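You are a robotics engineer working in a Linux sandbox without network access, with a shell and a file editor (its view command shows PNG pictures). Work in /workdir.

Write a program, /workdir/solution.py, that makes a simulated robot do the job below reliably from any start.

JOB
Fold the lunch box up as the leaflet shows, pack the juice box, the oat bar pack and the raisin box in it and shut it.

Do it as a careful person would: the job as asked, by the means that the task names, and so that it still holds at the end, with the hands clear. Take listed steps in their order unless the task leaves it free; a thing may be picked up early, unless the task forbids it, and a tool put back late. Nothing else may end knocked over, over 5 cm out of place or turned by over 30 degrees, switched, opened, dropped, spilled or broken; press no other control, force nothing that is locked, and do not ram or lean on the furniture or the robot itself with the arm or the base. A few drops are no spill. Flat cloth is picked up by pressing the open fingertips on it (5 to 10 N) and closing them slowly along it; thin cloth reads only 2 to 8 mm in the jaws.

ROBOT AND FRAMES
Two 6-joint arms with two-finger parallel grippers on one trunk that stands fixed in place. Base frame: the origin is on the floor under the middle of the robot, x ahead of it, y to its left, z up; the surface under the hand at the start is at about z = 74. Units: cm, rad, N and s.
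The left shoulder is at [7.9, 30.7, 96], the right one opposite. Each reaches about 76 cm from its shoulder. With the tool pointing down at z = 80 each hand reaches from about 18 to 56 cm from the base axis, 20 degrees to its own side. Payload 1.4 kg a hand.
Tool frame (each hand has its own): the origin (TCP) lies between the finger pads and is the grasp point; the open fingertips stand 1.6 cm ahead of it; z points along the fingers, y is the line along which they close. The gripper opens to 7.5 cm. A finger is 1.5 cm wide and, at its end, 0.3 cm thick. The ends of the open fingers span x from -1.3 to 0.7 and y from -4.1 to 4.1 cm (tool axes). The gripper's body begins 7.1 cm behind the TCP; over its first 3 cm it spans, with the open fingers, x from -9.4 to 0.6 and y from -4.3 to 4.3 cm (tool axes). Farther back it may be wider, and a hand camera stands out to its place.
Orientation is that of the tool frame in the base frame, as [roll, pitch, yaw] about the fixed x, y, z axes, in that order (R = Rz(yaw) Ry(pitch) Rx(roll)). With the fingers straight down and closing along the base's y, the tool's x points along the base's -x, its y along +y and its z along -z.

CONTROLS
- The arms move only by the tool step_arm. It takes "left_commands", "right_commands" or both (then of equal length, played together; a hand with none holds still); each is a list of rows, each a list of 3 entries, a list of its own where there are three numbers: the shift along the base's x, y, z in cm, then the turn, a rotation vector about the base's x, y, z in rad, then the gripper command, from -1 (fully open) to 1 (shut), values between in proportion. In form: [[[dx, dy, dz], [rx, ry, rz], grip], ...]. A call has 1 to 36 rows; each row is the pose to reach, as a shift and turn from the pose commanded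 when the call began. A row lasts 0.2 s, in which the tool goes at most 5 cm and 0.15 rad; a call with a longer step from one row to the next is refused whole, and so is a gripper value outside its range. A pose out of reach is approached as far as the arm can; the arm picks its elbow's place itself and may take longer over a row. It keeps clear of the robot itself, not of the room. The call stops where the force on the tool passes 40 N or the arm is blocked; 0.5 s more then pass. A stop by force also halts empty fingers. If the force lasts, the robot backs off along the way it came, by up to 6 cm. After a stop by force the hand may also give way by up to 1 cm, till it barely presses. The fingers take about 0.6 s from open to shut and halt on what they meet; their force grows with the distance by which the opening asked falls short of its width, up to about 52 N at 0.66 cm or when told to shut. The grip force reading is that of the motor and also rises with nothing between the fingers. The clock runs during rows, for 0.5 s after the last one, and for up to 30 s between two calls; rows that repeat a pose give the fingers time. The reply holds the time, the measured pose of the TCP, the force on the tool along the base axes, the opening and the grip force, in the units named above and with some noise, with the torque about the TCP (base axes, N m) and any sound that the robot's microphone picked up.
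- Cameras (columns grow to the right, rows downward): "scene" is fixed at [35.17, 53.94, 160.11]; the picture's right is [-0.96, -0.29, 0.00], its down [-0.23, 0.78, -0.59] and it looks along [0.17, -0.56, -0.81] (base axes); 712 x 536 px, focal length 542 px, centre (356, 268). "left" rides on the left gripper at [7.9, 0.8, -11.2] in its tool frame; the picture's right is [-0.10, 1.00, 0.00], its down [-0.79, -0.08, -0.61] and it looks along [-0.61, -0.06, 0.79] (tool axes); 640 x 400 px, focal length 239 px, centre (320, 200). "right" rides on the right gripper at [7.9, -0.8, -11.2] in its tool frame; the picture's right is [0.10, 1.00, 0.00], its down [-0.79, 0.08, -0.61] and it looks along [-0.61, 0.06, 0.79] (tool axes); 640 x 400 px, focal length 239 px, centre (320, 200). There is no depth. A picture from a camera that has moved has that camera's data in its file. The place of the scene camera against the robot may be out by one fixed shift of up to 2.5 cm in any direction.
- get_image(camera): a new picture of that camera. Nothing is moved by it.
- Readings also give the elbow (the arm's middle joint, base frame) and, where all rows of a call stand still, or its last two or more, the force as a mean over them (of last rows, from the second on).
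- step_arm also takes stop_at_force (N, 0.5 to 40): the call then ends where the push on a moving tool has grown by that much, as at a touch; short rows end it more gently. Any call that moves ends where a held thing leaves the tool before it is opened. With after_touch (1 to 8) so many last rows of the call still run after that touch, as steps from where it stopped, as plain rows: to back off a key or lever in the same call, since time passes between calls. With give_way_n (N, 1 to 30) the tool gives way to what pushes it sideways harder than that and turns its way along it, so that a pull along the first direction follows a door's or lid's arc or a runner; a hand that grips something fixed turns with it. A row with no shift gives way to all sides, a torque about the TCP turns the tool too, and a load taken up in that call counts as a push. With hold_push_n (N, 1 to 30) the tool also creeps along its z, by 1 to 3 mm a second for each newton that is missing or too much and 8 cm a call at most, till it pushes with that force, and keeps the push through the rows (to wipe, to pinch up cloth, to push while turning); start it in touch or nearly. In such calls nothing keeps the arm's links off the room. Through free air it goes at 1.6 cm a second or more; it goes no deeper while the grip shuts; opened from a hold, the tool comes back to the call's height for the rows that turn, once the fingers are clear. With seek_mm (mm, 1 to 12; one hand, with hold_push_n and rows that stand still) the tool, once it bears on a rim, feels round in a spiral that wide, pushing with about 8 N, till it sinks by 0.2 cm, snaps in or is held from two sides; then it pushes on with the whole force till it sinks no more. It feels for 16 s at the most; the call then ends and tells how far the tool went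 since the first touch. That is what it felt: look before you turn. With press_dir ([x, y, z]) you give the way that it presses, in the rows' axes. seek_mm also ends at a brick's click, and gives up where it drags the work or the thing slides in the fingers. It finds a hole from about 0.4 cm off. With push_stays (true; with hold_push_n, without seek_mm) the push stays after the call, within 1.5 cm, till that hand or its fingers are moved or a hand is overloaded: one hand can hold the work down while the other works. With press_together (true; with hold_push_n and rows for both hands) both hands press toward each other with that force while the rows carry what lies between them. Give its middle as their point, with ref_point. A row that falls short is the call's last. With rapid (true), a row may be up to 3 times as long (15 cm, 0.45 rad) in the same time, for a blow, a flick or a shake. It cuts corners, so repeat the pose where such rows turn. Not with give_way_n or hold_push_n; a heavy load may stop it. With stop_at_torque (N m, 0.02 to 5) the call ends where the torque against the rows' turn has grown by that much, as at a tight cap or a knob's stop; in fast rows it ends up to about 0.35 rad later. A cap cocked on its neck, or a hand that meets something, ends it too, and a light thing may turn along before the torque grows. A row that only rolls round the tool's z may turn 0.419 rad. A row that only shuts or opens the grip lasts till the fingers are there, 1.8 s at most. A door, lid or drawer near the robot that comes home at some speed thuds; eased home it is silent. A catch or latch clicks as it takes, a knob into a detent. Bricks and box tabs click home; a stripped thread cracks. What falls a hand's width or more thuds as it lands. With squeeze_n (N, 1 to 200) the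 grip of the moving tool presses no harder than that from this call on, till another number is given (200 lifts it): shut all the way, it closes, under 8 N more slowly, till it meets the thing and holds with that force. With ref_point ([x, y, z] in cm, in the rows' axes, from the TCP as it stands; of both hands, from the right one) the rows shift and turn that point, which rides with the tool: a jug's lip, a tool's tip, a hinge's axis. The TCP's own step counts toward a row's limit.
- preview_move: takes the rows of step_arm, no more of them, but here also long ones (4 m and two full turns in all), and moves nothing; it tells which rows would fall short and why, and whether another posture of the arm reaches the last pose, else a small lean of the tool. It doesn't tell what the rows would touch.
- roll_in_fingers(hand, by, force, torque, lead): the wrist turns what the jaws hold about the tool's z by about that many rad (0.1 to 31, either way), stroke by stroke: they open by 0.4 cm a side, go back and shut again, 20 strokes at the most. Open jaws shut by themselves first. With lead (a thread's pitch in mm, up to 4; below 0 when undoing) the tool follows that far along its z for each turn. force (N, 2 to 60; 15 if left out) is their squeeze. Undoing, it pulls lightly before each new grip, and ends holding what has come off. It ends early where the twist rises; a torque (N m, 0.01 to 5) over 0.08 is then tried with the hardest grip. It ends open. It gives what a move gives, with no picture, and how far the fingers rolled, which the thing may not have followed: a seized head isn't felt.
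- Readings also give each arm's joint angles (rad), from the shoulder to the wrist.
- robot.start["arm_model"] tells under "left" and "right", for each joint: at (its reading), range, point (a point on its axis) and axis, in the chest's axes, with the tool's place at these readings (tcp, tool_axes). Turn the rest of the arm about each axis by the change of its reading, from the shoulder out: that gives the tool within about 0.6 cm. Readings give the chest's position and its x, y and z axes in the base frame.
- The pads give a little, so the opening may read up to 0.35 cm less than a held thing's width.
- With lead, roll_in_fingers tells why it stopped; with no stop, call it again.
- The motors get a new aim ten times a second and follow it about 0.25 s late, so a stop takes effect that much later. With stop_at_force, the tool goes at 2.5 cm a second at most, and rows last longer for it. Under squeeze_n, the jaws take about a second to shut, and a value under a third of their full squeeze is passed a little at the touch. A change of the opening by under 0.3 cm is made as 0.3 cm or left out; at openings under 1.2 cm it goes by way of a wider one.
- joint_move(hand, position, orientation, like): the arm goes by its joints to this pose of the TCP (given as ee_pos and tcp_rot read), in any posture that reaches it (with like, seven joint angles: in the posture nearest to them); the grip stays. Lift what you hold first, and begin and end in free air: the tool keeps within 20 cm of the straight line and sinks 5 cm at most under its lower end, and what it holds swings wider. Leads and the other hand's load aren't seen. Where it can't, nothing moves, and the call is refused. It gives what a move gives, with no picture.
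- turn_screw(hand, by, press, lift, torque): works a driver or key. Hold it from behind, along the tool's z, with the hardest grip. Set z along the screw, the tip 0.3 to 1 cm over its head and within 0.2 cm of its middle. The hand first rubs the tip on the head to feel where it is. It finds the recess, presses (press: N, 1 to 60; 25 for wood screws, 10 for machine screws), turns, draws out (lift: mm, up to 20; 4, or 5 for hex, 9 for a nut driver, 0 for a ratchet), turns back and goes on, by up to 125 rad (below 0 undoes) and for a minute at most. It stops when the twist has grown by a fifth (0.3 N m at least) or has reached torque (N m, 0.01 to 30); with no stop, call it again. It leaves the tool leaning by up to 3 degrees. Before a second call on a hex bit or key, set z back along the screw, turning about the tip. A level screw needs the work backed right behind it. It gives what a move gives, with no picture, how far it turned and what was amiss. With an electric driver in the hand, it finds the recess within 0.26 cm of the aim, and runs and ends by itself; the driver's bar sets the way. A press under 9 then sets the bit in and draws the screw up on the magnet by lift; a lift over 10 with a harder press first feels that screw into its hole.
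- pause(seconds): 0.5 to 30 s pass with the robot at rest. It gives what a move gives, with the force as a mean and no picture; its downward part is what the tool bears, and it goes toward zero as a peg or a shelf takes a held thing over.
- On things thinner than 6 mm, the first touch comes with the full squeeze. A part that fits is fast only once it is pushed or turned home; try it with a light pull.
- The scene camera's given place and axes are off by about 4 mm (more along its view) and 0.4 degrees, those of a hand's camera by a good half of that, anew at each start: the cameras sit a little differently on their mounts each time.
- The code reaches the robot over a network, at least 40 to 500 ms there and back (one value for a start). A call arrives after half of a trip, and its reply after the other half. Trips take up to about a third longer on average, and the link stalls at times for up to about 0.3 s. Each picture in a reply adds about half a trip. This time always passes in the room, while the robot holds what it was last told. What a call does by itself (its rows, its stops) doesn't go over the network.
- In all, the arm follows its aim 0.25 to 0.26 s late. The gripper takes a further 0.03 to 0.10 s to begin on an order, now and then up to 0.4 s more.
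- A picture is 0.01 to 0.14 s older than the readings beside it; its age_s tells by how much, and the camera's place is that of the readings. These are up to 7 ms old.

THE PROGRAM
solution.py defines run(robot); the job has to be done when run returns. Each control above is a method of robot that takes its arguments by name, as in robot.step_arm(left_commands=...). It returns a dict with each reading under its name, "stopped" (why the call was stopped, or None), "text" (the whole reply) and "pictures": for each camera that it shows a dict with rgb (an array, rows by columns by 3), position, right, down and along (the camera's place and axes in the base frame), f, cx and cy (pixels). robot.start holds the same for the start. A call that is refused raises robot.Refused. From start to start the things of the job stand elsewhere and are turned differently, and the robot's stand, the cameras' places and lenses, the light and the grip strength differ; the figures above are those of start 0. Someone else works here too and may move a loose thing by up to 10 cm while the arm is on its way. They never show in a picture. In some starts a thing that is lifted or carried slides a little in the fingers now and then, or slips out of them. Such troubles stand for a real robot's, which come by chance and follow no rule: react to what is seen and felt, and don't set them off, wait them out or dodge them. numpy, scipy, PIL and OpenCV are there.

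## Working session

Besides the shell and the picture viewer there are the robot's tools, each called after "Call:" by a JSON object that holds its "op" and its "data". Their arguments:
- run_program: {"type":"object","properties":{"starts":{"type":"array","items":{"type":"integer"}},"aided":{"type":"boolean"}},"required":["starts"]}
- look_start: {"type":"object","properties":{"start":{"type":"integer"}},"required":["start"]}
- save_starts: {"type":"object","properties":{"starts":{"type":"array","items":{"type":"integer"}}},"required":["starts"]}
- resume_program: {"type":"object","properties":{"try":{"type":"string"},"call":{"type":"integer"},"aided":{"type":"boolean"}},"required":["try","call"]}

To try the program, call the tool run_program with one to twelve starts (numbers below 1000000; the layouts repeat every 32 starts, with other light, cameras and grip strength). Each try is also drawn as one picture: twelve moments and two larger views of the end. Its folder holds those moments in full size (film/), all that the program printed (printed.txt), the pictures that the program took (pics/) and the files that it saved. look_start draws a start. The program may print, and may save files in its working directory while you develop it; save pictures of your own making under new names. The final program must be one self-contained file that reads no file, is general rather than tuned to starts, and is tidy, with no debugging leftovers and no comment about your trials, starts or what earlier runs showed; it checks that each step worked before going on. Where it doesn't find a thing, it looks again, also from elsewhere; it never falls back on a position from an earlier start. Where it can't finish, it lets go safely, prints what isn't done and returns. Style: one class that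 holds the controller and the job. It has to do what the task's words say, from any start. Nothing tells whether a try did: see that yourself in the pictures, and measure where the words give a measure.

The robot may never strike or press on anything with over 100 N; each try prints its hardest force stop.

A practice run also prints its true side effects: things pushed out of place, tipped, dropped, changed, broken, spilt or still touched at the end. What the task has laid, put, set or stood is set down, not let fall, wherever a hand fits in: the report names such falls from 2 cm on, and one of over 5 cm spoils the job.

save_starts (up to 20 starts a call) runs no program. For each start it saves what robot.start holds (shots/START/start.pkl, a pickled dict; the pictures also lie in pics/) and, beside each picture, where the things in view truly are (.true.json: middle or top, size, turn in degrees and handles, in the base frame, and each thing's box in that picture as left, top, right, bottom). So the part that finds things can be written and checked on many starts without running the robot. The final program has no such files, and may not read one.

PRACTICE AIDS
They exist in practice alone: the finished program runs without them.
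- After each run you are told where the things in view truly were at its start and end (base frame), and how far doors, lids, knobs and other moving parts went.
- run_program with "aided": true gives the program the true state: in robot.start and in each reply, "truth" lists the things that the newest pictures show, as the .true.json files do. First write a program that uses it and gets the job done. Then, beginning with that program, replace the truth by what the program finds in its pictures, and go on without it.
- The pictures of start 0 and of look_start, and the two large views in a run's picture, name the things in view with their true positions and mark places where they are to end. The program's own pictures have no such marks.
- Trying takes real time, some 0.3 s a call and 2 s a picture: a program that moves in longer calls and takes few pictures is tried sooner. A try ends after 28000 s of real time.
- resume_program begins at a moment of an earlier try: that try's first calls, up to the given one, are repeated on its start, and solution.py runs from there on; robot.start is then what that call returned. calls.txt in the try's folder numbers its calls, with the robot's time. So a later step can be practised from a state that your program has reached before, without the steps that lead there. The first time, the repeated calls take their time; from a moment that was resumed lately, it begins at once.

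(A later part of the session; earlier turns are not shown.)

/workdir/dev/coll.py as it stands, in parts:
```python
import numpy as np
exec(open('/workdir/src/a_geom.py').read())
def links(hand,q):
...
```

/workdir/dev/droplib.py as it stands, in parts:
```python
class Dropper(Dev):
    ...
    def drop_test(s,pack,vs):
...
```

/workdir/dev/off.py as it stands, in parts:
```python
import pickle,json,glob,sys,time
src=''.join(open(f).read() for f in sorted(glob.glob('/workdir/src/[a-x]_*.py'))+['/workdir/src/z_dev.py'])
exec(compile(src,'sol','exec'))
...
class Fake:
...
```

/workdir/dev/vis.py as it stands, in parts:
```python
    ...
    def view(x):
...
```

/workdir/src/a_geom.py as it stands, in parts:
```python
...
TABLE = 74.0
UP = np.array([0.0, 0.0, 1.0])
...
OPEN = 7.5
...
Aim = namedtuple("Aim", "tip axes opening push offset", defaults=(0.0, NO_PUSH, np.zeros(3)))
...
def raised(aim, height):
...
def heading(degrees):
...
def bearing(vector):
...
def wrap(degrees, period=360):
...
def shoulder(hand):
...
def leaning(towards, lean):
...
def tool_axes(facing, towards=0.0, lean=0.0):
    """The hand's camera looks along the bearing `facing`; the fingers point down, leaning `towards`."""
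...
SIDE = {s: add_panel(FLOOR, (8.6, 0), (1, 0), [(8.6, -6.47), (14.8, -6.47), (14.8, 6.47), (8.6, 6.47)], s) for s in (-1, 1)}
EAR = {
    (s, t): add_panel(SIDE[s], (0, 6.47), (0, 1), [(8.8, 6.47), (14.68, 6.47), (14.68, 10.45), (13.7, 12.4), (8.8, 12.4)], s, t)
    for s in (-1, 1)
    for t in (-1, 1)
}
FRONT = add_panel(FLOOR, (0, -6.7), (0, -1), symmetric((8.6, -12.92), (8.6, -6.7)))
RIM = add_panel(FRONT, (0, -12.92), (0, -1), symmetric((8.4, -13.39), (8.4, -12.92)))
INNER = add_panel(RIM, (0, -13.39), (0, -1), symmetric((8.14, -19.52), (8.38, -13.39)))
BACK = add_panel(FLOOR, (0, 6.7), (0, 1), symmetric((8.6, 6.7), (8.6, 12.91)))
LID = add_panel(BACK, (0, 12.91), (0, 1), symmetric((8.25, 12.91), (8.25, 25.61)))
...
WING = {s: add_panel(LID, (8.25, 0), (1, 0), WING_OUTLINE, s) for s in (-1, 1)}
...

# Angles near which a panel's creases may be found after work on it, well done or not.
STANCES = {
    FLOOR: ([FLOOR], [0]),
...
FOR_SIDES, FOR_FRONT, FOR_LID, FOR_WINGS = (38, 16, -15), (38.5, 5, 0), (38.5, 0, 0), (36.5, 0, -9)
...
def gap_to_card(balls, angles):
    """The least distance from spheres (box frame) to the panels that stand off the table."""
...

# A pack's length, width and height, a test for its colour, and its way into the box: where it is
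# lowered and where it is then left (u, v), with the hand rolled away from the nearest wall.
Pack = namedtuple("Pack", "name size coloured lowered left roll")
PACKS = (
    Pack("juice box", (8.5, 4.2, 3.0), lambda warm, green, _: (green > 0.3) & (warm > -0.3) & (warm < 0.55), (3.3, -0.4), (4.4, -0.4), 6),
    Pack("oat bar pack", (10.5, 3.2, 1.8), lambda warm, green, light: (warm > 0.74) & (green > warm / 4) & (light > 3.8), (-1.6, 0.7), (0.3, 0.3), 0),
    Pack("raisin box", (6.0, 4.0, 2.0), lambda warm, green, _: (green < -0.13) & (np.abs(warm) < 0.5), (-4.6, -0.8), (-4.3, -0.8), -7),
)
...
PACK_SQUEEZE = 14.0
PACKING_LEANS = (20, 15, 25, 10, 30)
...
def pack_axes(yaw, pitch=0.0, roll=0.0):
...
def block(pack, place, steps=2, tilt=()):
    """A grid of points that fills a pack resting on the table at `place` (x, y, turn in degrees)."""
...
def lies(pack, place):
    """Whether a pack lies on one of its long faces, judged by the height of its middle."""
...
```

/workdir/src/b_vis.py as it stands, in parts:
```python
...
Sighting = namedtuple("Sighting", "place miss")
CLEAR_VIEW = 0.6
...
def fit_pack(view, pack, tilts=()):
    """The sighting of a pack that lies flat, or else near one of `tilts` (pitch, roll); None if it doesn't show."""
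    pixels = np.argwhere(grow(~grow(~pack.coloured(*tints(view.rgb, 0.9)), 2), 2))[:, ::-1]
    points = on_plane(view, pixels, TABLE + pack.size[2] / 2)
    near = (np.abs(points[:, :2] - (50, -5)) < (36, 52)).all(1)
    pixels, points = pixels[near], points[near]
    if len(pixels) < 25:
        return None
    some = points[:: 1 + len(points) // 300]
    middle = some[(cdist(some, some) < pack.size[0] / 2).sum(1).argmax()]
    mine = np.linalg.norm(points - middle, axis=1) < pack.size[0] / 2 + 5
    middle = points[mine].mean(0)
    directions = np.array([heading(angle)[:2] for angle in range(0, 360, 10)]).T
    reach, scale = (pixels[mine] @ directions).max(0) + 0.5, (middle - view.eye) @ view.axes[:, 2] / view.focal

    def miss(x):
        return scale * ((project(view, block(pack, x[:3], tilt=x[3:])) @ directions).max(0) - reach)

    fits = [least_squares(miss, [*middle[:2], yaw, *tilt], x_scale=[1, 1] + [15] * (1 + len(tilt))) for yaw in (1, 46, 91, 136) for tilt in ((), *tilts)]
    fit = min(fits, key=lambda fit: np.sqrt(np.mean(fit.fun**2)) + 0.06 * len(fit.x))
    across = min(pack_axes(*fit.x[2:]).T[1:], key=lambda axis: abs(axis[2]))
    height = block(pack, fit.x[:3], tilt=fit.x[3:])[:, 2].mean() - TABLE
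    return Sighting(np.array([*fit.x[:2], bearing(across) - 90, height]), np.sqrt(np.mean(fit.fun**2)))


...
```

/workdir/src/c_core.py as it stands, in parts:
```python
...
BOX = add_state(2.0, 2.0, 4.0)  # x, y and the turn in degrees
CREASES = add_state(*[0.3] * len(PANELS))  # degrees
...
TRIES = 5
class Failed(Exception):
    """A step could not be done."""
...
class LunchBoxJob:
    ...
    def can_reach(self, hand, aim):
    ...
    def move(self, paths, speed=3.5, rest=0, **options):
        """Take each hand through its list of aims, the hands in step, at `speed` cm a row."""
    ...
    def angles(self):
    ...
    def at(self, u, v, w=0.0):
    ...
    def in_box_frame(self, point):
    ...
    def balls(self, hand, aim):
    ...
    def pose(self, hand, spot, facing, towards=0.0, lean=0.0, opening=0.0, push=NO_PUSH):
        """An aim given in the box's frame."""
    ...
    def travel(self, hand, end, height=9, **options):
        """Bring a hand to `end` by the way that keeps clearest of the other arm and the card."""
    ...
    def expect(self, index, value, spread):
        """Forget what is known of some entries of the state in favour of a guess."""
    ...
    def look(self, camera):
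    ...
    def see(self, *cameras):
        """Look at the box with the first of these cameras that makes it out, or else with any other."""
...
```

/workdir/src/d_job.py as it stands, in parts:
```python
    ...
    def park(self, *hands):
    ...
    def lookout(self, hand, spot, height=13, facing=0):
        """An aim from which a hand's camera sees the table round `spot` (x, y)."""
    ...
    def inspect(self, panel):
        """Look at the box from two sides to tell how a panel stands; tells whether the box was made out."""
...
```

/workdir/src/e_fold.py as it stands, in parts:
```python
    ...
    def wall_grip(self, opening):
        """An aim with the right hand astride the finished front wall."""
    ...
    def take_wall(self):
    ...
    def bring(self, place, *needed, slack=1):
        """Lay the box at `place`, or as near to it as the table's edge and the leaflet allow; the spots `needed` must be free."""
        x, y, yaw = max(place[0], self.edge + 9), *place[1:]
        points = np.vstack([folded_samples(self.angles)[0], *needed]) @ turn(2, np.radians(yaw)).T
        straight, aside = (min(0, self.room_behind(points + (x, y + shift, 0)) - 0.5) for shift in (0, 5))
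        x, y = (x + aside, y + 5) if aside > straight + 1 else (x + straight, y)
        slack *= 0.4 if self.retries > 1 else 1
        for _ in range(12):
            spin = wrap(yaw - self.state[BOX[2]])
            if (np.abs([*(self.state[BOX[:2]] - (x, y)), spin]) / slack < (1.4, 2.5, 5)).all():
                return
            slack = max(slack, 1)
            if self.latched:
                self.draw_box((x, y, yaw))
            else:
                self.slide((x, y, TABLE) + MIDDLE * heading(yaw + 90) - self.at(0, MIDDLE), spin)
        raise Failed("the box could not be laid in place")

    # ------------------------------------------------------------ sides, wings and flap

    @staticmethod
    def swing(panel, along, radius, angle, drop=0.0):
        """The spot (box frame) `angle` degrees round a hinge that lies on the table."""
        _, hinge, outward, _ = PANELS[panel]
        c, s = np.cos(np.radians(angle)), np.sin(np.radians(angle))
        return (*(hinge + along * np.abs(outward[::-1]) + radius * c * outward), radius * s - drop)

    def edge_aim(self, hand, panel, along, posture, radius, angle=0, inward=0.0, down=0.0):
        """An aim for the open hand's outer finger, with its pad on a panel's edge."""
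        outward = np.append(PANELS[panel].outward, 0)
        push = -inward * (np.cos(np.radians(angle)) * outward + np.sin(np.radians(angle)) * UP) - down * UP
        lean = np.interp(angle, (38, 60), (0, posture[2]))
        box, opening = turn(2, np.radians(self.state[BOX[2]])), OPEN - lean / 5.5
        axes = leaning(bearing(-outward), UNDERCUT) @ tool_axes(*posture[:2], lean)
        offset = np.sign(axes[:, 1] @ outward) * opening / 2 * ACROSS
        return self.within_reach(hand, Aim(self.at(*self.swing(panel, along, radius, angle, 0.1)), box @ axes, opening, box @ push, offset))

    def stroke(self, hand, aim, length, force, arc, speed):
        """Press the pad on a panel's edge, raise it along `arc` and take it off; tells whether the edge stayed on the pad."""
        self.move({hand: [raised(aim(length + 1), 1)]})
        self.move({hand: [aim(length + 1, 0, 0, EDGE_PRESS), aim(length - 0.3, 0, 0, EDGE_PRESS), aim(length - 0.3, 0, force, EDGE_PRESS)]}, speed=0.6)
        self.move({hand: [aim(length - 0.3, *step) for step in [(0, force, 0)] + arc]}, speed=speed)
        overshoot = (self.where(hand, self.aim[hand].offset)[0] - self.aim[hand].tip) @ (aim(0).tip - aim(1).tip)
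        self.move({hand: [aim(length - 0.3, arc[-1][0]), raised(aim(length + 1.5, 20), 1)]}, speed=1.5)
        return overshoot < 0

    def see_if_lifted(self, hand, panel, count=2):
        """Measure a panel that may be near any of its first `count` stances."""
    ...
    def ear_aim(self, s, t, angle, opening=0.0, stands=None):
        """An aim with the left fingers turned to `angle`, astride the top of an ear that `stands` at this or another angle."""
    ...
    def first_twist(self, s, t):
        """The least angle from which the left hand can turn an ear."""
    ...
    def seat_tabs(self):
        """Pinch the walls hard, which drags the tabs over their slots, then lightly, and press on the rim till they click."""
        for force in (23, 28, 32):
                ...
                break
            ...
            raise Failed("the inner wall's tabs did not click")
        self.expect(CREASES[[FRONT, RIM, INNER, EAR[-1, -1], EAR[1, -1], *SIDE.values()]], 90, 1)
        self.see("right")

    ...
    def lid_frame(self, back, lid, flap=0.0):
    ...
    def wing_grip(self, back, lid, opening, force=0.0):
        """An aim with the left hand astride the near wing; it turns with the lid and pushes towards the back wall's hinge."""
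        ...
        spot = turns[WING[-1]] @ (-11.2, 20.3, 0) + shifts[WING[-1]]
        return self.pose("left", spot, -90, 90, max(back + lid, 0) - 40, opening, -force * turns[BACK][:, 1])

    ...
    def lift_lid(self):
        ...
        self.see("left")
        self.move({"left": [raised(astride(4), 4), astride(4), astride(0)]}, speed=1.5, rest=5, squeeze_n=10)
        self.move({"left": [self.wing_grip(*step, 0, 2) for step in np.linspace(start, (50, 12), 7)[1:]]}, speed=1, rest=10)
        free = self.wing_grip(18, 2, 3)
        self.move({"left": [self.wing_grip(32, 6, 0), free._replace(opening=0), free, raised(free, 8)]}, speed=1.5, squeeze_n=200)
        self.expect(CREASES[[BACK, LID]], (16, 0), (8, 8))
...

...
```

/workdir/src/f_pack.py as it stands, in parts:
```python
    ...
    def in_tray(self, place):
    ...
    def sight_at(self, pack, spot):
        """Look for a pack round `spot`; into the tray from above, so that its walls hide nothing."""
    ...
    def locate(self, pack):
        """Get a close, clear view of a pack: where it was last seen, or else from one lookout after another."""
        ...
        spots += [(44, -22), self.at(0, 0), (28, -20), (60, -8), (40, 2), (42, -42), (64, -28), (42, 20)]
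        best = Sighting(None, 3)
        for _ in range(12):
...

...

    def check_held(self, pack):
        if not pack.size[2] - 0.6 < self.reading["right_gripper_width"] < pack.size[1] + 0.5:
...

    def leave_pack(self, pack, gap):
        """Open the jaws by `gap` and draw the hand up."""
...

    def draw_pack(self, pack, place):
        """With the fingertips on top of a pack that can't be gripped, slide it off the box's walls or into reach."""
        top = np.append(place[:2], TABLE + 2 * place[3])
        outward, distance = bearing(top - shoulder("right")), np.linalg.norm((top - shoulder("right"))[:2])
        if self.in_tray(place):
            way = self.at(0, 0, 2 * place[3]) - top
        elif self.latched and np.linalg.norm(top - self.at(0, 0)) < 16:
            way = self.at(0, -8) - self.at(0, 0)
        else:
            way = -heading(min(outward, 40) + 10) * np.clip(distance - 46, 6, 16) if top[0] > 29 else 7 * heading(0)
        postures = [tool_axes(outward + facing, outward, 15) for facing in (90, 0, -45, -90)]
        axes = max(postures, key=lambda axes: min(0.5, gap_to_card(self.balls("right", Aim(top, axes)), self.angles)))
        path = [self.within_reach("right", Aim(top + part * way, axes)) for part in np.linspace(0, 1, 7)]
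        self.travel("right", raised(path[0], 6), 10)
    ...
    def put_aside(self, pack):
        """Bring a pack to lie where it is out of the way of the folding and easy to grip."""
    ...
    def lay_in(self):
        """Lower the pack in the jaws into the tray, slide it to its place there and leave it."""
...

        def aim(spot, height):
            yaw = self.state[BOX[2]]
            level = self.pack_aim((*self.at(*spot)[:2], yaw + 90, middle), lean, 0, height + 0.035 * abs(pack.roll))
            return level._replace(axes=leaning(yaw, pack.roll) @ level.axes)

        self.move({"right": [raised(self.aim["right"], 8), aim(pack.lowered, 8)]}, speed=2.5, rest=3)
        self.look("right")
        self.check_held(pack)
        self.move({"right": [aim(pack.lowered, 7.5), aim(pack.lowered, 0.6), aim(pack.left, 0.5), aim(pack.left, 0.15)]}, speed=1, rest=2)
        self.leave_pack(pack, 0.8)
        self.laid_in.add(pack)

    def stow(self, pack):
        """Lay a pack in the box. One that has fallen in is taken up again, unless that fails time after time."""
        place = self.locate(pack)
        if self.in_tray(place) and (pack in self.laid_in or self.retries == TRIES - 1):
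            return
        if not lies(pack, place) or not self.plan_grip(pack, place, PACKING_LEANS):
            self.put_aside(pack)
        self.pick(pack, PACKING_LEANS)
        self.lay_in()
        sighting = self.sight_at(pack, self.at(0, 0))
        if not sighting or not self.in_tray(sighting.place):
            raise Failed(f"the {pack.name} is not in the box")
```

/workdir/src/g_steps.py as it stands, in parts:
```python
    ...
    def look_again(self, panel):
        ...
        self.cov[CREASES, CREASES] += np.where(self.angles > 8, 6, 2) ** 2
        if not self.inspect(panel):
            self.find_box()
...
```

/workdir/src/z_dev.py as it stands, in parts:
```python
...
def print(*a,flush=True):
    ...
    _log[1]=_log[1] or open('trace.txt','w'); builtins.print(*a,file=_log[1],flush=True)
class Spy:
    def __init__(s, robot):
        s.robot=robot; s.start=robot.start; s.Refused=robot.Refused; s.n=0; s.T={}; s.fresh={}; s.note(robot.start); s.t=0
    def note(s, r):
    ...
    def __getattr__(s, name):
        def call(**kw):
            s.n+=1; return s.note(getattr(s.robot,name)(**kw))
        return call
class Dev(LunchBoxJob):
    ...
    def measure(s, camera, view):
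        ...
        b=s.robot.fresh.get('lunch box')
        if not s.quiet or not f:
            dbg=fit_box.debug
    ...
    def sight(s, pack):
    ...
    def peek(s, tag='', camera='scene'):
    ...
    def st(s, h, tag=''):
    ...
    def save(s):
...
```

```bash
cd /workdir; python3 - <<'E'
def sub(f,a,b):
    s=open(f).read(); assert s.count(a)==1,(f,a,s.count(a)); open(f,'w').write(s.replace(a,b))
A='src/a_geom.py'; B='src/b_vis.py'; C='src/c_core.py'; D='src/d_job.py'; E='src/e_fold.py'; F='src/f_pack.py'; G='src/g_steps.py'; Z='src/z_dev.py'
sub(A,'''# A pack's length, width and height, a test for its colour, and its way into the box: where it is
# lowered and where it is then left (u, v), with the hand rolled away from the nearest wall.
Pack = namedtuple("Pack", "name size coloured lowered left roll")''','''# A pack's length, width and height, a test for its colour, and where in the box it is lowered and then left (u, v).
Pack = namedtuple("Pack", "name size coloured lowered left")''')
sub(A,"(4.4, -0.4), 6)","(4.4, -0.4))"); sub(A,"(0.3, 0.3), 0)","(0.3, 0.3))"); sub(A,"(-4.3, -0.8), -7)","(-4.3, -0.8))")
sub(A,'''
# Angles near which''','''LATCHED = [FRONT, RIM, INNER, EAR[-1, -1], EAR[1, -1], *SIDE.values()]  # the panels that the tabs hold square

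# Angles near which''')
sub(E,"self.expect(CREASES[[FRONT, RIM, INNER, EAR[-1, -1], EAR[1, -1], *SIDE.values()]], 90, 1)","self.expect(CREASES[LATCHED], 90, 1)")
sub(G,'''        if not self.inspect(panel):''','''        if self.latched:
            self.expect(CREASES[LATCHED], 90, 1)
        if not self.inspect(panel):''')
sub(B,'''    fits = [least_squares(miss, [*middle[:2], yaw, *tilt], x_scale=[1, 1] + [15] * (1 + len(tilt))) for yaw in (1, 46, 91, 136) for tilt in ((), *tilts)]
    fit = min(fits, key=lambda fit: np.sqrt(np.mean(fit.fun**2)) + 0.06 * len(fit.x))
    across = min(pack_axes(*fit.x[2:]).T[1:], key=lambda axis: abs(axis[2]))
    height = block(pack, fit.x[:3], tilt=fit.x[3:])[:, 2].mean() - TABLE
    return Sighting(np.array([*fit.x[:2], bearing(across) - 90, height]), np.sqrt(np.mean(fit.fun**2)))
''','''    def sighting(yaw, tilt):
        fit = least_squares(miss, [*middle[:2], yaw, *tilt], x_scale=[1, 1] + [15] * (1 + len(tilt)), ftol=1e-4, max_nfev=30)
        across = min(pack_axes(*fit.x[2:]).T[1:], key=lambda axis: abs(axis[2]))
        height = block(pack, fit.x[:3], tilt=fit.x[3:])[:, 2].mean() - TABLE
        return Sighting(np.array([*fit.x[:2], wrap(bearing(across) - 90), height]), np.sqrt(np.mean(fit.fun**2)) + 0.15 * len(tilt))

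    whole = (pixels[mine] > 1).all() and (pixels[mine] < np.array(view.rgb.shape[1::-1]) - 2).all()
    return min((sighting(yaw, tilt) for yaw in (1, 46, 91, 136) for tilt in ((), *tilts * bool(whole))), key=lambda seen: seen.miss)
''')
s=open(F).read(); i=s.index("        best = Sighting(None, 3)"); j=s.index("    def check_held(")
s=s[:i]+'''        for _ in range(12):
            spot = spots.pop(0)
            sighting = self.sight_at(pack, spot)
            if sighting:
                away, within = np.linalg.norm(sighting.place[:2] - spot[:2]), (self.in_tray(spot), self.in_tray(sighting.place))
                if sighting.miss < CLEAR_VIEW and (all(within) or (away < 8 and not any(within))):
                    return sighting.place
                if (away > 3 or any(within)) and not all(within):
                    spots.insert(0, sighting.place)
            if not spots:
                break
        raise Failed(f"the {pack.name} was not found")

    def pack_aim(self, place, lean, opening=0.0, height=0.0):
        """An aim with the fingers either side of a pack and leaning along it; in the tray the hand also leans away from the side walls."""
        tip = np.append(place[:2], TABLE + 0.68 * place[3] + height)
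        roll = 1.45 * self.in_box_frame(tip)[0] * self.in_tray(place)
        return Aim(tip + 0.035 * abs(roll) * UP, leaning(self.state[BOX[2]], roll) @ tool_axes(place[2], place[2], lean), opening)

    def plan_grip(self, pack, place, leans):
        """The pack's place, turned the way that the hand faces, the lean and the opening; None if it can't be gripped like that."""
        outward = bearing(np.append(place[:2], 0) - shoulder("right"))
        ways = sorted((place[2], place[2] + 180), key=lambda way: abs(wrap(way - outward - 20)))
        opening, gap = (pack.size[1] + 1.5, -0.2) if self.in_tray(place) else (OPEN, 0.2)
        for lean, way in product(leans, ways):
            turned = np.array([*place[:2], way, place[3]])
            aims = [self.pack_aim(turned, lean, opening, height) for height in (0, 3, 8)]
            if all(self.can_reach("right", aim) and gap_to_card(self.balls("right", aim), self.angles) > gap for aim in aims):
                return turned, lean, opening
        return None

    def pick(self, pack, leans):
        """Grip a pack; if it lies out on the table, look at it again from just above."""
        for _ in range(4):
            plan = self.plan_grip(pack, self.packs[pack].place, leans)
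            if not plan:
                raise Failed(f"the {pack.name} can't be gripped where it lies")
            place, lean, opening = plan
            self.travel("right", self.pack_aim(place, lean, opening, 7), 8 + 1.3 * place[3], rest=3)
            if self.in_tray(place) or not lies(pack, place):
                break
            sighting = self.sight(pack)
            if not sighting or sighting.miss > CLEAR_VIEW:
                raise Failed(f"the {pack.name} is not where it was")
            moved = sighting.place - place
            moved[2] = wrap(moved[2], 180)
            place = place + moved
            if np.linalg.norm(moved / (1, 1, 5, 1)) < 2.5:
                break
        aim = partial(self.pack_aim, place, lean)
        self.move({"right": [aim(opening, 4), aim(opening)]}, speed=1.5, rest=1)
        self.move({"right": [aim(0)]}, rest=5, squeeze_n=PACK_SQUEEZE)
        self.check_held(pack)
        self.carrying = pack, lean, place[3]

'''+s[j:]
i=s.index("    def draw_pack("); j=s.index("        path = [self.within_reach")
s=s[:i]+'''    def draw_pack(self, pack, place):
        """With the fingertips on top of a pack that can't be gripped, slide it away from the box or into reach."""
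        top = np.append(place[:2], TABLE + 2 * place[3])
        outward, distance = bearing(top - shoulder("right")), np.linalg.norm((top - shoulder("right"))[:2])
        way = -heading(min(outward, 40) + 10) * np.clip(distance - 46, 6, 16) if top[0] > self.edge + 15 else 7 * heading(0)
        if self.latched and np.linalg.norm(top - self.at(0, 0)) < 16:
            way = self.at(0, -8) - self.at(0, 0)
        postures = [tool_axes(outward + facing, outward, 15) for facing in (90, 0, -45, -90)]
        gaps = [min(0.5, gap_to_card(self.balls("right", Aim(top, axes)), self.angles)) for axes in postures]
        if self.in_tray(place) or max(gaps) < 0:
            raise Failed(f"the {pack.name} can't be got at where it lies")
        axes = postures[np.argmax(gaps)]
'''+s[j:]
i=s.index("        def aim(spot, height):")
s=s[:i]+'''        def aim(spot, height):
            return self.pack_aim((*self.at(*spot)[:2], self.state[BOX[2]] + 90, middle), lean, 0, height)

        self.move({"right": [raised(self.aim["right"], 8), aim(pack.lowered, 8)]}, speed=2.5, rest=3)
        self.look("right")
        self.check_held(pack)
        self.move({"right": [aim(pack.lowered, 7.5), aim(pack.lowered, 0.6), aim(pack.left, 0.5), aim(pack.left, 0.15)]}, speed=1, rest=2)
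        self.leave_pack(pack, 0.8)
        self.laid_in.add(pack)

    def stow(self, pack):
        """Lay a pack in the box and see that it is there. One that has fallen in is taken up again, if that can be done."""
        if pack not in self.laid_in and self.retries < TRIES - 1:
            place = self.locate(pack)
            if not lies(pack, place) or not self.plan_grip(pack, place, PACKING_LEANS):
                self.put_aside(pack)
            self.pick(pack, PACKING_LEANS)
            self.lay_in()
        sighting = self.sight_at(pack, self.at(0, 0))
        if not sighting or sighting.miss > 1.5 or not self.in_tray(sighting.place):
            self.laid_in.discard(pack)
            raise Failed(f"the {pack.name} is not in the box")

'''
s=s.replace("if top[0] > self.edge + 15 else","if top[0] > 29 else")
open(F,'w').write(s)
sub(Z,'''        def call(**kw):
''','''        def call(**kw):
            if time.time()-s.t0>Spy.limit: raise TimeoutError('dev limit')
''')
sub(Z,"class Spy:\n","class Spy:\n    limit=3000\n")
sub(Z,"s.note(robot.start); s.t=0","s.note(robot.start); s.t=0; s.t0=time.time()")
sub(Z,"if not s.quiet or not f:","if (not s.quiet) or not f:")
E
grep -n "0.06\|0.15 \* len" src/b_vis.py | cut -c1-80; cat > dev/g2.py <<'E'
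def run(robot):
    Spy.limit=240
    j=Dev(robot,'/workdir/runs/096_start177/ck_12.pkl'); s=j
    def grip(back,lid,lean,opening,force=0.):
        turns, shifts = s.lid_frame(back, lid)
        return s.pose("left", turns[WING[-1]] @ (-11.2, 20.3, 0) + shifts[WING[-1]], -90, 90, lean, opening, -force*turns[BACK][:,1])
    try:
        s.bring(FOR_LID); s.park('left'); s.take_wall(); s.move({"right": [s.wall_grip(0)._replace(push=-4 * UP)]})
        s.travel("left", raised(grip(0,0,-35,4), 6), rest=2); s.see('left')
        s.move({"left": [raised(grip(0,0,-35,4), 4), grip(0,0,-35,4), grip(0,0,-35,0)]}, speed=1.5, rest=5, squeeze_n=10)
        for b,l,le in ((15,3,-26),(30,7,-16),(45,10,-6),(55,10,-6)):
            s.move({'left':[grip(b,l,le,0,1.5)]},speed=1,rest=2); s.st('left'); s.st('right'); s.peek('at %d'%b,'left'); s.peek()
        free=grip(18,2,-24,3)
        s.move({"left": [grip(32,6,-15,0), free._replace(opening=0), free, raised(free, 8)]}, speed=1.5, squeeze_n=200)
        s.expect(CREASES[[BACK, LID]], (16, 0), (8, 8))
        s.travel("left", s.lookout("left", s.at(-2, 18), 17), 17, rest=3)
        s.see_if_lifted("left", BACK, 3)
    except Exception:
        import traceback; print(traceback.format_exc())
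    finally: j.save()
E
./mk g2
```

```text
177:        return Sighting(np.array([*fit.x[:2], wrap(bearing(across) - 90), he
```

Call:
{"op": "resume_program", "data": {"try": "096_start177", "call": 334, "aided": true}}

```text
start 177: the program ran to its end; ended at 993 s after 28 calls; force stops 0; side effects: lunch box front is still touched; lunch box inner is still touched; picture: runs/098_start177/film.png
truly, at the start (base frame, cm): lunch box middle [50.1, 2.6, 74.1], turned 108.0 degrees; juice box middle [41.8, -19.0, 75.5], turned 1.0 degrees; lunch box inside top [50.0, 2.5, 74.2], turned 108.0 degrees; oat bar pack middle [53.0, -31.1, 74.9], turned 130.0 degrees; raisin box middle [35.8, -27.6, 75.0], turned -145.0 degrees; lunch box right lid wing middle [28.2, 6.6, 74.1], turned to 0.0 degrees (shut 90.0, open 0.0); lunch box lid middle [31.8, -3.3, 74.1], turned to -0.0 degrees (shut 90.0, open 0.0); lunch box lid flap middle [23.2, -6.1, 74.1], turned to -0.0 degrees (shut 90.0, open 0.0); lunch box right back ear middle [37.6, 10.8, 74.1], turned to 0.0 degrees (shut 90.0, open 0.0); lunch box left lid wing middle [34.7, -13.5, 74.1], turned to 0.0 degrees (shut 90.0, open 0.0); lunch box back wall middle [40.8, -0.4, 74.1], turned to -0.0 degrees (shut 90.0, open 0.0); lunch box left back ear middle [44.8, -11.4, 74.1], turned to 0.0 degrees (shut 90.0, open 0.0); lunch box right side middle [46.5, 13.7, 74.1], turned to -0.0 degrees (shut 90.0, open 0.0); lunch box left side middle [53.7, -8.6, 74.1], turned to -0.0 degrees (shut 90.0, open 0.0); lunch box right front ear middle [55.5, 16.6, 74.1], turned to -0.0 degrees (shut 90.0, open 0.0); lunch box front wall middle [59.5, 5.6, 74.1], turned to -0.0 degrees (shut 90.0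, open 0.0)
truly, at the end (base frame, cm): lunch box middle [38.7, -0.3, 74.1], turned 0.0 degrees; juice box middle [42.3, -35.6, 75.5], turned 89.0 degrees; lunch box inside top [38.7, -0.1, 74.2], turned 0.0 degrees; oat bar pack middle [53.0, -31.1, 74.9], turned 130.0 degrees; raisin box middle [35.8, -27.6, 75.0], turned -145.0 degrees; lunch box wall top middle [38.7, -6.7, 80.3], turned to 88.4 degrees (shut 90.0, open 0.0); lunch box inner wall middle [38.7, -6.5, 77.3], turned to 92.1 degrees (shut 90.0, open 0.0); lunch box front wall middle [38.7, -7.0, 77.2], turned to 89.8 degrees (shut 90.0, open 0.0); lunch box left front ear middle [33.1, -6.7, 77.2], turned to 89.6 degrees (shut 90.0, open 0.0); lunch box right front ear middle [44.4, -6.8, 77.2], turned to 89.6 degrees (shut 90.0, open 0.0); lunch box left side middle [30.1, -0.2, 77.2], turned to 89.8 degrees (shut 90.0, open 0.0); lunch box right side middle [47.4, -0.3, 77.2], turned to 89.7 degrees (shut 90.0, open 0.0); lunch box left lid wing middle [30.6, 18.6, 79.5], turned to 90.3 degrees (shut 90.0, open 0.0); lunch box left back ear middle [33.1, 6.2, 77.2], turned to 90.4 degrees (shut 90.0, open 0.0); lunch box lid flap middle [38.9, 25.5, 80.7], turned to 66.4 degrees (shut 90.0, open 0.0); lunch box right back ear middle [44.5, 6.1, 77.2], turned to 91.4 degrees (shut 90.0, open 0.0)
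truly, parts that move: lunch box right lid wing turns from 90 (shut) to 0 (open) degrees: 0 at the start, 0 to 89.3 on the way, 89.3 at the end; lunch box lid turns from 90 (shut) to 0 (open) degrees: -0 at the start, -26.8 to 0.1 on the way, -26.8 at the end; lunch box lid flap turns from 90 (shut) to 0 (open) degrees: -0 at the start, -0 to 66.6 on the way, 66.4 at the end; lunch box right back ear turns from 90 (shut) to 0 (open) degrees: 0 at the start, 0 to 91.5 on the way, 91.4 at the end; lunch box left lid wing turns from 90 (shut) to 0 (open) degrees: 0 at the start, 0 to 90.7 on the way, 90.3 at the end; lunch box back wall turns from 90 (shut) to 0 (open) degrees: -0 at the start, -0.5 to 64.3 on the way, 64.3 at the end; lunch box left back ear turns from 90 (shut) to 0 (open) degrees: 0 at the start, 0 to 90.5 on the way, 90.4 at the end; lunch box right side turns from 90 (shut) to 0 (open) degrees: -0 at the start, -0 to 89.7 on the way, 89.7 at the end
```

```bash
cd /workdir; cut -c1-190 runs/098_start177/log.txt
```

```text
 look 336 r 280/316 box [36.6  0.1 -9.5] (36.7 0.1 -10.0 t0) 
 look 340 r 285/323 box [38.7 -0.1 -0.2] (38.8 0.1 0.0 t0) 
 look 342 r 278/316 box [38.7 -0.1 -0.2] (38.8 0.1 0.0 t0) 
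 look 346 l 252/295 box [38.7 -0.1 -0.2] (38.8 0.0 0.0 t0) 
    l aim [-8.2 18.8  6.8] err [-0.3  0.4 -0.3] F [0.1, 1.0, -3.1] w 0.14
    r aim [-2.  -6.4  3.4] err [-0.1 -0.1 -0.3] F [-0.8, -1.4, 2.7] w 0.61
 peek 349 at 15 (38.7 0.0 0.0 t2) S-=90 S+=90 Ef-=90 Eb-=90 F=90 R=88 I=92 B=15 L=-6 W-=90 Fl=66
 peek 350  (38.7 0.0 0.0 t2) Ef+=90
    l aim [-8.2 16.2 10. ] err [-0.3  0.9 -0.3] F [-0.5, 1.8, -3.1] w 0.14
    r aim [-2.  -6.4  3.4] err [-0.1 -0.2 -0.3] F [-1.7, -1.3, 4.0] w 0.61
 peek 352 at 30 (38.7 0.0 0.0 t2) B=34 L=-14
 peek 353  (38.7 0.0 0.0 t2) 
    l aim [-8.2 12.9 12.2] err [-0.4  1.5 -0.4] F [-1.3, 3.3, -2.2] w 0.14
    r aim [-2.  -6.4  3.4] err [-0.1 -0.3 -0.3] F [-0.5, -0.9, 4.9] w 0.61
 peek 355 at 45 (38.7 -0.1 1.0 t2) B=50 L=-16
 peek 356  (38.7 -0.1 1.0 t2) 
    l aim [-8.2 10.7 13.1] err [-0.5  1.8 -0.4] F [-0.9, 2.8, -1.3] w 0.14
    r aim [-2.  -6.4  3.4] err [-0.2 -0.4 -0.3] F [0.5, -0.5, 2.8] w 0.61
 peek 358 at 55 (38.6 -0.3 1.0 t1) B=64 L=-27
 peek 359  (38.6 -0.3 1.0 t1) Ef-=90
 decide 362 True [38.7 -0.1 -0.1] (38.7 -0.3 0.0) B=21(64.3) L=-12(-26.8)
```

```bash
cd /workdir; cat > dev/g3.py <<'E'
def run(robot):
    Spy.limit=200
    j=Dev(robot,'/workdir/runs/096_start177/ck_12.pkl'); s=j
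    def grip(back,lid,opening,force=0.):
        turns, shifts = s.lid_frame(back, lid)
        return s.pose("left", turns[WING[-1]] @ (-11.2, 20.3, 0) + shifts[WING[-1]], -90, 90, np.interp(back+lid,(0,50),(-45,-6)), opening, -force*turns[BACK][:,1])
    try:
        s.bring(FOR_LID); s.park('left'); s.take_wall(); s.move({"right": [s.wall_grip(0)._replace(push=-4 * UP)]})
        s.travel("left", raised(grip(0,0,4), 6), rest=2); s.see('left')
        s.move({"left": [raised(grip(0,0,4), 4), grip(0,0,4), grip(0,0,0)]}, speed=1.5, rest=8, squeeze_n=5)
        for b,l in ((20,3),(40,6),(55,8)):
            s.move({'left':[grip(b,l,0,1.5)]},speed=1,rest=3); s.st('left'); s.peek('at %d'%b,'left')
        free=grip(18,2,3)
        s.move({"left": [grip(32,4,0), free._replace(opening=0), free, raised(free, 8)]}, speed=1.5, squeeze_n=200)
        s.expect(CREASES[[BACK, LID]], (16, 0), (8, 8))
        s.travel("left", s.lookout("left", s.at(-2, 18), 17), 17, rest=3)
        s.see_if_lifted("left", BACK, 3); s.peek(); s.peek('','right')
    except Exception:
        import traceback; print(traceback.format_exc())
    finally: j.save()
E
./mk g3
```

```text
(no output)
```

Call:
{"op": "resume_program", "data": {"try": "096_start177", "call": 334, "aided": true}}

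```text
start 177: the program ran to its end; ended at 996 s after 24 calls; force stops 0; side effects: lunch box front is still touched; lunch box inner is still touched; picture: runs/099_start177/film.png
truly, at the start (base frame, cm): lunch box middle [50.1, 2.6, 74.1], turned 108.0 degrees; juice box middle [41.8, -19.0, 75.5], turned 1.0 degrees; lunch box inside top [50.0, 2.5, 74.2], turned 108.0 degrees; oat bar pack middle [53.0, -31.1, 74.9], turned 130.0 degrees; raisin box middle [35.8, -27.6, 75.0], turned -145.0 degrees; lunch box right lid wing middle [28.2, 6.6, 74.1], turned to 0.0 degrees (shut 90.0, open 0.0); lunch box lid middle [31.8, -3.3, 74.1], turned to -0.0 degrees (shut 90.0, open 0.0); lunch box lid flap middle [23.2, -6.1, 74.1], turned to -0.0 degrees (shut 90.0, open 0.0); lunch box right back ear middle [37.6, 10.8, 74.1], turned to 0.0 degrees (shut 90.0, open 0.0); lunch box left lid wing middle [34.7, -13.5, 74.1], turned to 0.0 degrees (shut 90.0, open 0.0); lunch box back wall middle [40.8, -0.4, 74.1], turned to -0.0 degrees (shut 90.0, open 0.0); lunch box left back ear middle [44.8, -11.4, 74.1], turned to 0.0 degrees (shut 90.0, open 0.0); lunch box right side middle [46.5, 13.7, 74.1], turned to -0.0 degrees (shut 90.0, open 0.0); lunch box left side middle [53.7, -8.6, 74.1], turned to -0.0 degrees (shut 90.0, open 0.0); lunch box right front ear middle [55.5, 16.6, 74.1], turned to -0.0 degrees (shut 90.0, open 0.0); lunch box front wall middle [59.5, 5.6, 74.1], turned to -0.0 degrees (shut 90.0, open 0.0)
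truly, at the end (base frame, cm): lunch box middle [38.8, -0.2, 74.1], turned 0.0 degrees; juice box middle [42.3, -35.6, 75.5], turned 89.0 degrees; lunch box inside top [38.8, -0.1, 74.2], turned 0.0 degrees; oat bar pack middle [53.0, -31.1, 74.9], turned 130.0 degrees; raisin box middle [35.8, -27.6, 75.0], turned -145.0 degrees; lunch box wall top middle [38.8, -6.7, 80.3], turned to 88.4 degrees (shut 90.0, open 0.0); lunch box inner wall middle [38.8, -6.4, 77.3], turned to 92.0 degrees (shut 90.0, open 0.0); lunch box front wall middle [38.8, -6.9, 77.2], turned to 89.6 degrees (shut 90.0, open 0.0); lunch box left front ear middle [33.1, -6.6, 77.2], turned to 89.6 degrees (shut 90.0, open 0.0); lunch box right front ear middle [44.5, -6.7, 77.2], turned to 89.6 degrees (shut 90.0, open 0.0); lunch box left side middle [30.2, -0.1, 77.2], turned to 89.8 degrees (shut 90.0, open 0.0); lunch box right side middle [47.4, -0.2, 77.2], turned to 89.7 degrees (shut 90.0, open 0.0); lunch box left lid wing middle [30.6, 18.4, 79.9], turned to 90.6 degrees (shut 90.0, open 0.0); lunch box lid flap middle [38.9, 25.1, 81.9], turned to 66.4 degrees (shut 90.0, open 0.0); lunch box left back ear middle [33.2, 6.3, 77.2], turned to 90.5 degrees (shut 90.0, open 0.0); lunch box right back ear middle [44.5, 6.2, 77.2], turned to 91.4 degrees (shut 90.0, open 0.0)
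truly, parts that move: lunch box right lid wing turns from 90 (shut) to 0 (open) degrees: 0 at the start, 0 to 89.3 on the way, 89.3 at the end; lunch box lid turns from 90 (shut) to 0 (open) degrees: -0 at the start, -14.8 to 0.1 on the way, -2.6 at the end; lunch box lid flap turns from 90 (shut) to 0 (open) degrees: -0 at the start, -0 to 66.6 on the way, 66.4 at the end; lunch box right back ear turns from 90 (shut) to 0 (open) degrees: 0 at the start, 0 to 91.5 on the way, 91.4 at the end; lunch box left lid wing turns from 90 (shut) to 0 (open) degrees: 0 at the start, 0 to 90.7 on the way, 90.6 at the end; lunch box back wall turns from 90 (shut) to 0 (open) degrees: -0 at the start, -0.5 to 18.3 on the way, 18.3 at the end; lunch box left back ear turns from 90 (shut) to 0 (open) degrees: 0 at the start, 0 to 90.5 on the way, 90.5 at the end; lunch box right side turns from 90 (shut) to 0 (open) degrees: -0 at the start, -0 to 89.7 on the way, 89.7 at the end
```

```bash
cd /workdir; cut -c1-190 runs/099_start177/log.txt
```

```text
 look 336 r 282/318 box [36.6  0.1 -9.4] (36.7 0.1 -10.0 t0) 
 look 340 r 291/323 box [38.7 -0.1 -0.1] (38.8 0.1 0.0 t0) 
 look 342 r 275/313 box [38.8 -0.1 -0.2] (38.8 0.1 0.0 t0) 
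 look 346 l 250/291 box [38.8 -0.1 -0.2] (38.8 -0.1 0.0 t0) 
    l aim [-8.2 18.2  7.8] err [-0.1  0.1 -0.2] F [-1.2, 1.0, -2.1] w 0.14
 peek 349 at 20 (38.8 -0.1 0.0 t2) S-=90 S+=90 Ef-=90 Eb-=90 Ef+=90 F=90 R=88 I=92 W-=90 Fl=66
    l aim [-8.2 14.5 11.4] err [-0.2  0.7 -0.3] F [-0.7, 2.4, -1.0] w 0.14
 peek 351 at 40 (38.8 -0.1 0.0 t2) L=-2
    l aim [-8.2 11.  13.1] err [-0.3  1.7 -0.3] F [-1.1, 3.4, -1.3] w 0.14
 peek 353 at 55 (38.7 -0.2 0.0 t1) L=-15
 decide 356 True [38.8 -0.1 -0.1] (38.8 -0.2 0.0) B=19(18.3) L=-5(-2.6)
 peek 357  (38.8 -0.2 0.0 t0) Eb+=91
 peek 358  (38.8 -0.2 0.0 t0) 
```

```bash
cd /workdir; python3 - <<'E'
def sub(f,a,b):
    s=open(f).read(); assert s.count(a)==1,(f,a,s.count(a)); open(f,'w').write(s.replace(a,b))
E='src/e_fold.py'
sub(E,"-90, 90, max(back + lid, 0) - 40, opening,","-90, 90, np.interp(back + lid, (0, 50), (-45, -6)), opening,")
sub(E,"astride(0)]}, speed=1.5, rest=5, squeeze_n=10)","astride(0)]}, speed=1.5, rest=8, squeeze_n=5)")
sub(E,"[self.wing_grip(*step, 0, 2) for step in np.linspace(start, (50, 12), 7)[1:]]}, speed=1, rest=10)","[self.wing_grip(*step, 0, 1.5) for step in np.linspace(start, (52, 8), 7)[1:]]}, speed=1, rest=10)")
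sub(E,"self.wing_grip(32, 6, 0), free","self.wing_grip(32, 4, 0), free")
E
cd dev; cat > t44.py <<'E'
from off import *
j=Dev(Fake(0),'/workdir/runs/096_start32/ck_4.pkl')
for s,t in product((1,-1),(-1,1)):
    a=j.first_twist(s,t); print(s,t,j.angles[EAR[s,t]],a,j.state[BOX]); 
    for st in (j.angles[EAR[s,t]],):
        x=j.ear_aim(s,t,a,4.5,st); print(x.tip,np.degrees(np.arccos(-x.axes[2,2])))
E
python3 t44.py; cd ..; cat dev/droplib.py > dev/g4.py; cat >> dev/g4.py <<'E'
def run(robot):
    Spy.limit=620
    j=Dropper(robot,'/workdir/runs/096_start177/ck_12.pkl')
    try:
        j.first,j.last=12,13; j.run()
        j.first,j.last=13,14; j.run()
        j.drop_test(PACKS[1],(-7.5,))
    except Exception:
        import traceback; print(traceback.format_exc())
    finally: j.save()
E
./mk g4
```

```text
1 -1 -8.37632512165414 8 [ 37.6  14.3 -11.2]
[44.8  1.8 78.1] 3.4061941800772524
1 1 -9.980283641103604 8 [ 37.6  14.3 -11.2]
[49.2 23.2 78.1] 3.4061941800772524
-1 -1 -13.417679127925423 8 [ 37.6  14.3 -11.2]
[26.5  6.3 78.2] 1.8832577640073889
-1 1 -10.0 8 [ 37.6  14.3 -11.2]
[30.6 26.1 78.2] 1.8832577640073889
```

Call:
{"op": "resume_program", "data": {"try": "096_start177", "call": 334, "aided": true}}

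```text
start 177: the program ran to its end; ended at 1199 s after 78 calls; force stops 0; side effects: none; picture: runs/100_start177/film.png
truly, at the start (base frame, cm): lunch box middle [50.1, 2.6, 74.1], turned 108.0 degrees; juice box middle [41.8, -19.0, 75.5], turned 1.0 degrees; lunch box inside top [50.0, 2.5, 74.2], turned 108.0 degrees; oat bar pack middle [53.0, -31.1, 74.9], turned 130.0 degrees; raisin box middle [35.8, -27.6, 75.0], turned -145.0 degrees; lunch box right lid wing middle [28.2, 6.6, 74.1], turned to 0.0 degrees (shut 90.0, open 0.0); lunch box lid middle [31.8, -3.3, 74.1], turned to -0.0 degrees (shut 90.0, open 0.0); lunch box lid flap middle [23.2, -6.1, 74.1], turned to -0.0 degrees (shut 90.0, open 0.0); lunch box right back ear middle [37.6, 10.8, 74.1], turned to 0.0 degrees (shut 90.0, open 0.0); lunch box left lid wing middle [34.7, -13.5, 74.1], turned to 0.0 degrees (shut 90.0, open 0.0); lunch box back wall middle [40.8, -0.4, 74.1], turned to -0.0 degrees (shut 90.0, open 0.0); lunch box left back ear middle [44.8, -11.4, 74.1], turned to 0.0 degrees (shut 90.0, open 0.0); lunch box right side middle [46.5, 13.7, 74.1], turned to -0.0 degrees (shut 90.0, open 0.0); lunch box left side middle [53.7, -8.6, 74.1], turned to -0.0 degrees (shut 90.0, open 0.0); lunch box right front ear middle [55.5, 16.6, 74.1], turned to -0.0 degrees (shut 90.0, open 0.0); lunch box front wall middle [59.5, 5.6, 74.1], turned to -0.0 degrees (shut 90.0, open 0.0)
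truly, at the end (base frame, cm): lunch box middle [40.2, -0.4, 74.1], turned 2.0 degrees; juice box middle [44.1, -0.9, 75.7], turned 91.0 degrees; lunch box inside top [40.2, -0.3, 74.2], turned 2.0 degrees; oat bar pack middle [39.2, -0.4, 75.1], turned 91.0 degrees; raisin box middle [35.8, -27.6, 75.0], turned -145.0 degrees; lunch box wall top middle [40.4, -6.9, 80.3], turned to 87.3 degrees (shut 90.0, open 0.0); lunch box inner wall middle [40.4, -6.6, 77.3], turned to 92.0 degrees (shut 90.0, open 0.0); lunch box front wall middle [40.4, -7.1, 77.2], turned to 89.6 degrees (shut 90.0, open 0.0); lunch box left front ear middle [34.7, -7.0, 77.2], turned to 89.6 degrees (shut 90.0, open 0.0); lunch box left side middle [31.6, -0.6, 77.2], turned to 89.8 degrees (shut 90.0, open 0.0); lunch box left back ear middle [34.4, 5.9, 77.2], turned to 90.5 degrees (shut 90.0, open 0.0); lunch box right front ear middle [46.1, -6.7, 77.2], turned to 89.6 degrees (shut 90.0, open 0.0); lunch box right side middle [48.8, -0.2, 77.2], turned to 89.6 degrees (shut 90.0, open 0.0); lunch box right back ear middle [45.7, 6.1, 77.2], turned to 91.4 degrees (shut 90.0, open 0.0); lunch box back wall middle [40.0, 8.7, 76.1], turned to 39.8 degrees (shut 90.0, open 0.0); lunch box left lid wing middle [31.6, 14.5, 84.2], turned to 90.5 degrees (shut 90.0, open 0.0)
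truly, parts that move: lunch box right lid wing turns from 90 (shut) to 0 (open) degrees: 0 at the start, 0 to 89.3 on the way, 89.2 at the end; lunch box lid turns from 90 (shut) to 0 (open) degrees: -0 at the start, -12.1 to 8.2 on the way, 0.1 at the end; lunch box lid flap turns from 90 (shut) to 0 (open) degrees: -0 at the start, -0 to 66.6 on the way, 65.8 at the end; lunch box right back ear turns from 90 (shut) to 0 (open) degrees: 0 at the start, 0 to 91.5 on the way, 91.4 at the end; lunch box left lid wing turns from 90 (shut) to 0 (open) degrees: 0 at the start, 0 to 90.6 on the way, 90.5 at the end; lunch box back wall turns from 90 (shut) to 0 (open) degrees: -0 at the start, -0.4 to 90.4 on the way, 39.8 at the end; lunch box left back ear turns from 90 (shut) to 0 (open) degrees: 0 at the start, 0 to 90.5 on the way, 90.5 at the end; lunch box right side turns from 90 (shut) to 0 (open) degrees: -0 at the start, -0 to 89.7 on the way, 89.6 at the end
```

```bash
cd /workdir; cut -c1-170 runs/100_start177/log.txt
```

```text
== 12 the back wall call 334 t 0 real 3 cpu 1
 look 336 r 283/321 box [36.6  0.1 -9.4] (36.7 0.1 -10.0 t0) 
 look 340 r 285/319 box [38.7 -0.1 -0.1] (38.8 0.1 0.0 t0) 
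 look 342 r 280/315 box [38.7 -0.1 -0.2] (38.8 0.1 0.0 t0) 
 look 346 l 242/286 box [38.7 -0.1 -0.2] (38.7 0.0 0.0 t0) 
 decide 351 True [38.7 -0.1 -0.1] (38.7 -0.2 0.0) B=18(54.0) L=-2(-2.9)
 look 357 r 197/250 box [38.7 -0.1 -0.2] (38.7 -0.3 0.0 t0) B=39
 decide 364 True [38.7 -0.2 -0.1] (38.7 -0.3 0.0) B=41(40.2) L=-0(0.2)
The lunch box is folded, packed and shut.
== 13 packing the juice box call 364 t 1051 real 264 cpu 33
 sight 366 j [ 42.2 -35.8  89.3   1.5] miss 0.17 (42.3 -35.6 75.5 yaw 89.0 t0)
 sight 368 j [ 42.  -36.1  90.2   1.5] miss 0.16 (42.3 -35.6 75.5 yaw 89.0 t0)
 look 372 r 153/208 box [38.7 -0.3 -0.1] (38.7 -0.3 0.0 t0) 
 sight 377 j [42.9 -0.9 90.1  1.5] miss 0.07 (42.7 -0.8 75.7 yaw 90.0 t0)
The lunch box is folded, packed and shut.
== d1_-7.5  call 377 t 1107 real 349 cpu 37
 sight 379 o [ 53.1 -31.5 -50.    0.9] miss 0.31 (53.0 -31.1 74.9 yaw 130.0 t0)
 sight 381 o [ 53.1 -31.4 130.7   0.9] miss 0.21 (53.0 -31.1 74.9 yaw 130.0 t0)
  DROP oat bar pack -7.5 -> [ -1.7 -16.5   0.9] yaw 89.0 tilt 180
Trouble with drop oat bar pack: test drop
 decide 395 True [38.9 -0.4  0.3] (38.8 -0.2 0.0) 
 sight 397 o None (37.0 -16.8 74.9 yaw 89.0 t180)
 sight 399 o [ 37.2 -16.8  89.9   0.9] miss 0.32 (37.0 -16.8 74.9 yaw 89.0 t180)
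 sight 401 o [ 37.1 -16.7  89.1   0.9] miss 0.26 (37.0 -16.8 74.9 yaw 89.0 t180)
 sight 403 o [ 36.9 -16.6  89.4   0.9] miss 0.28 (37.0 -16.8 74.9 yaw 89.0 t180)
 look 407 r 140/182 box [38.9 -0.4  0.3] (38.8 -0.2 0.0 t0) 
 sight 412 o [39.3 -0.5 91.1  0.9] miss 0.10 (39.2 -0.4 75.1 yaw 91.0 t180)
  END oat bar pack [ 0.3 -0.   1.1] yaw 91.0 tilt 180 laid True
```

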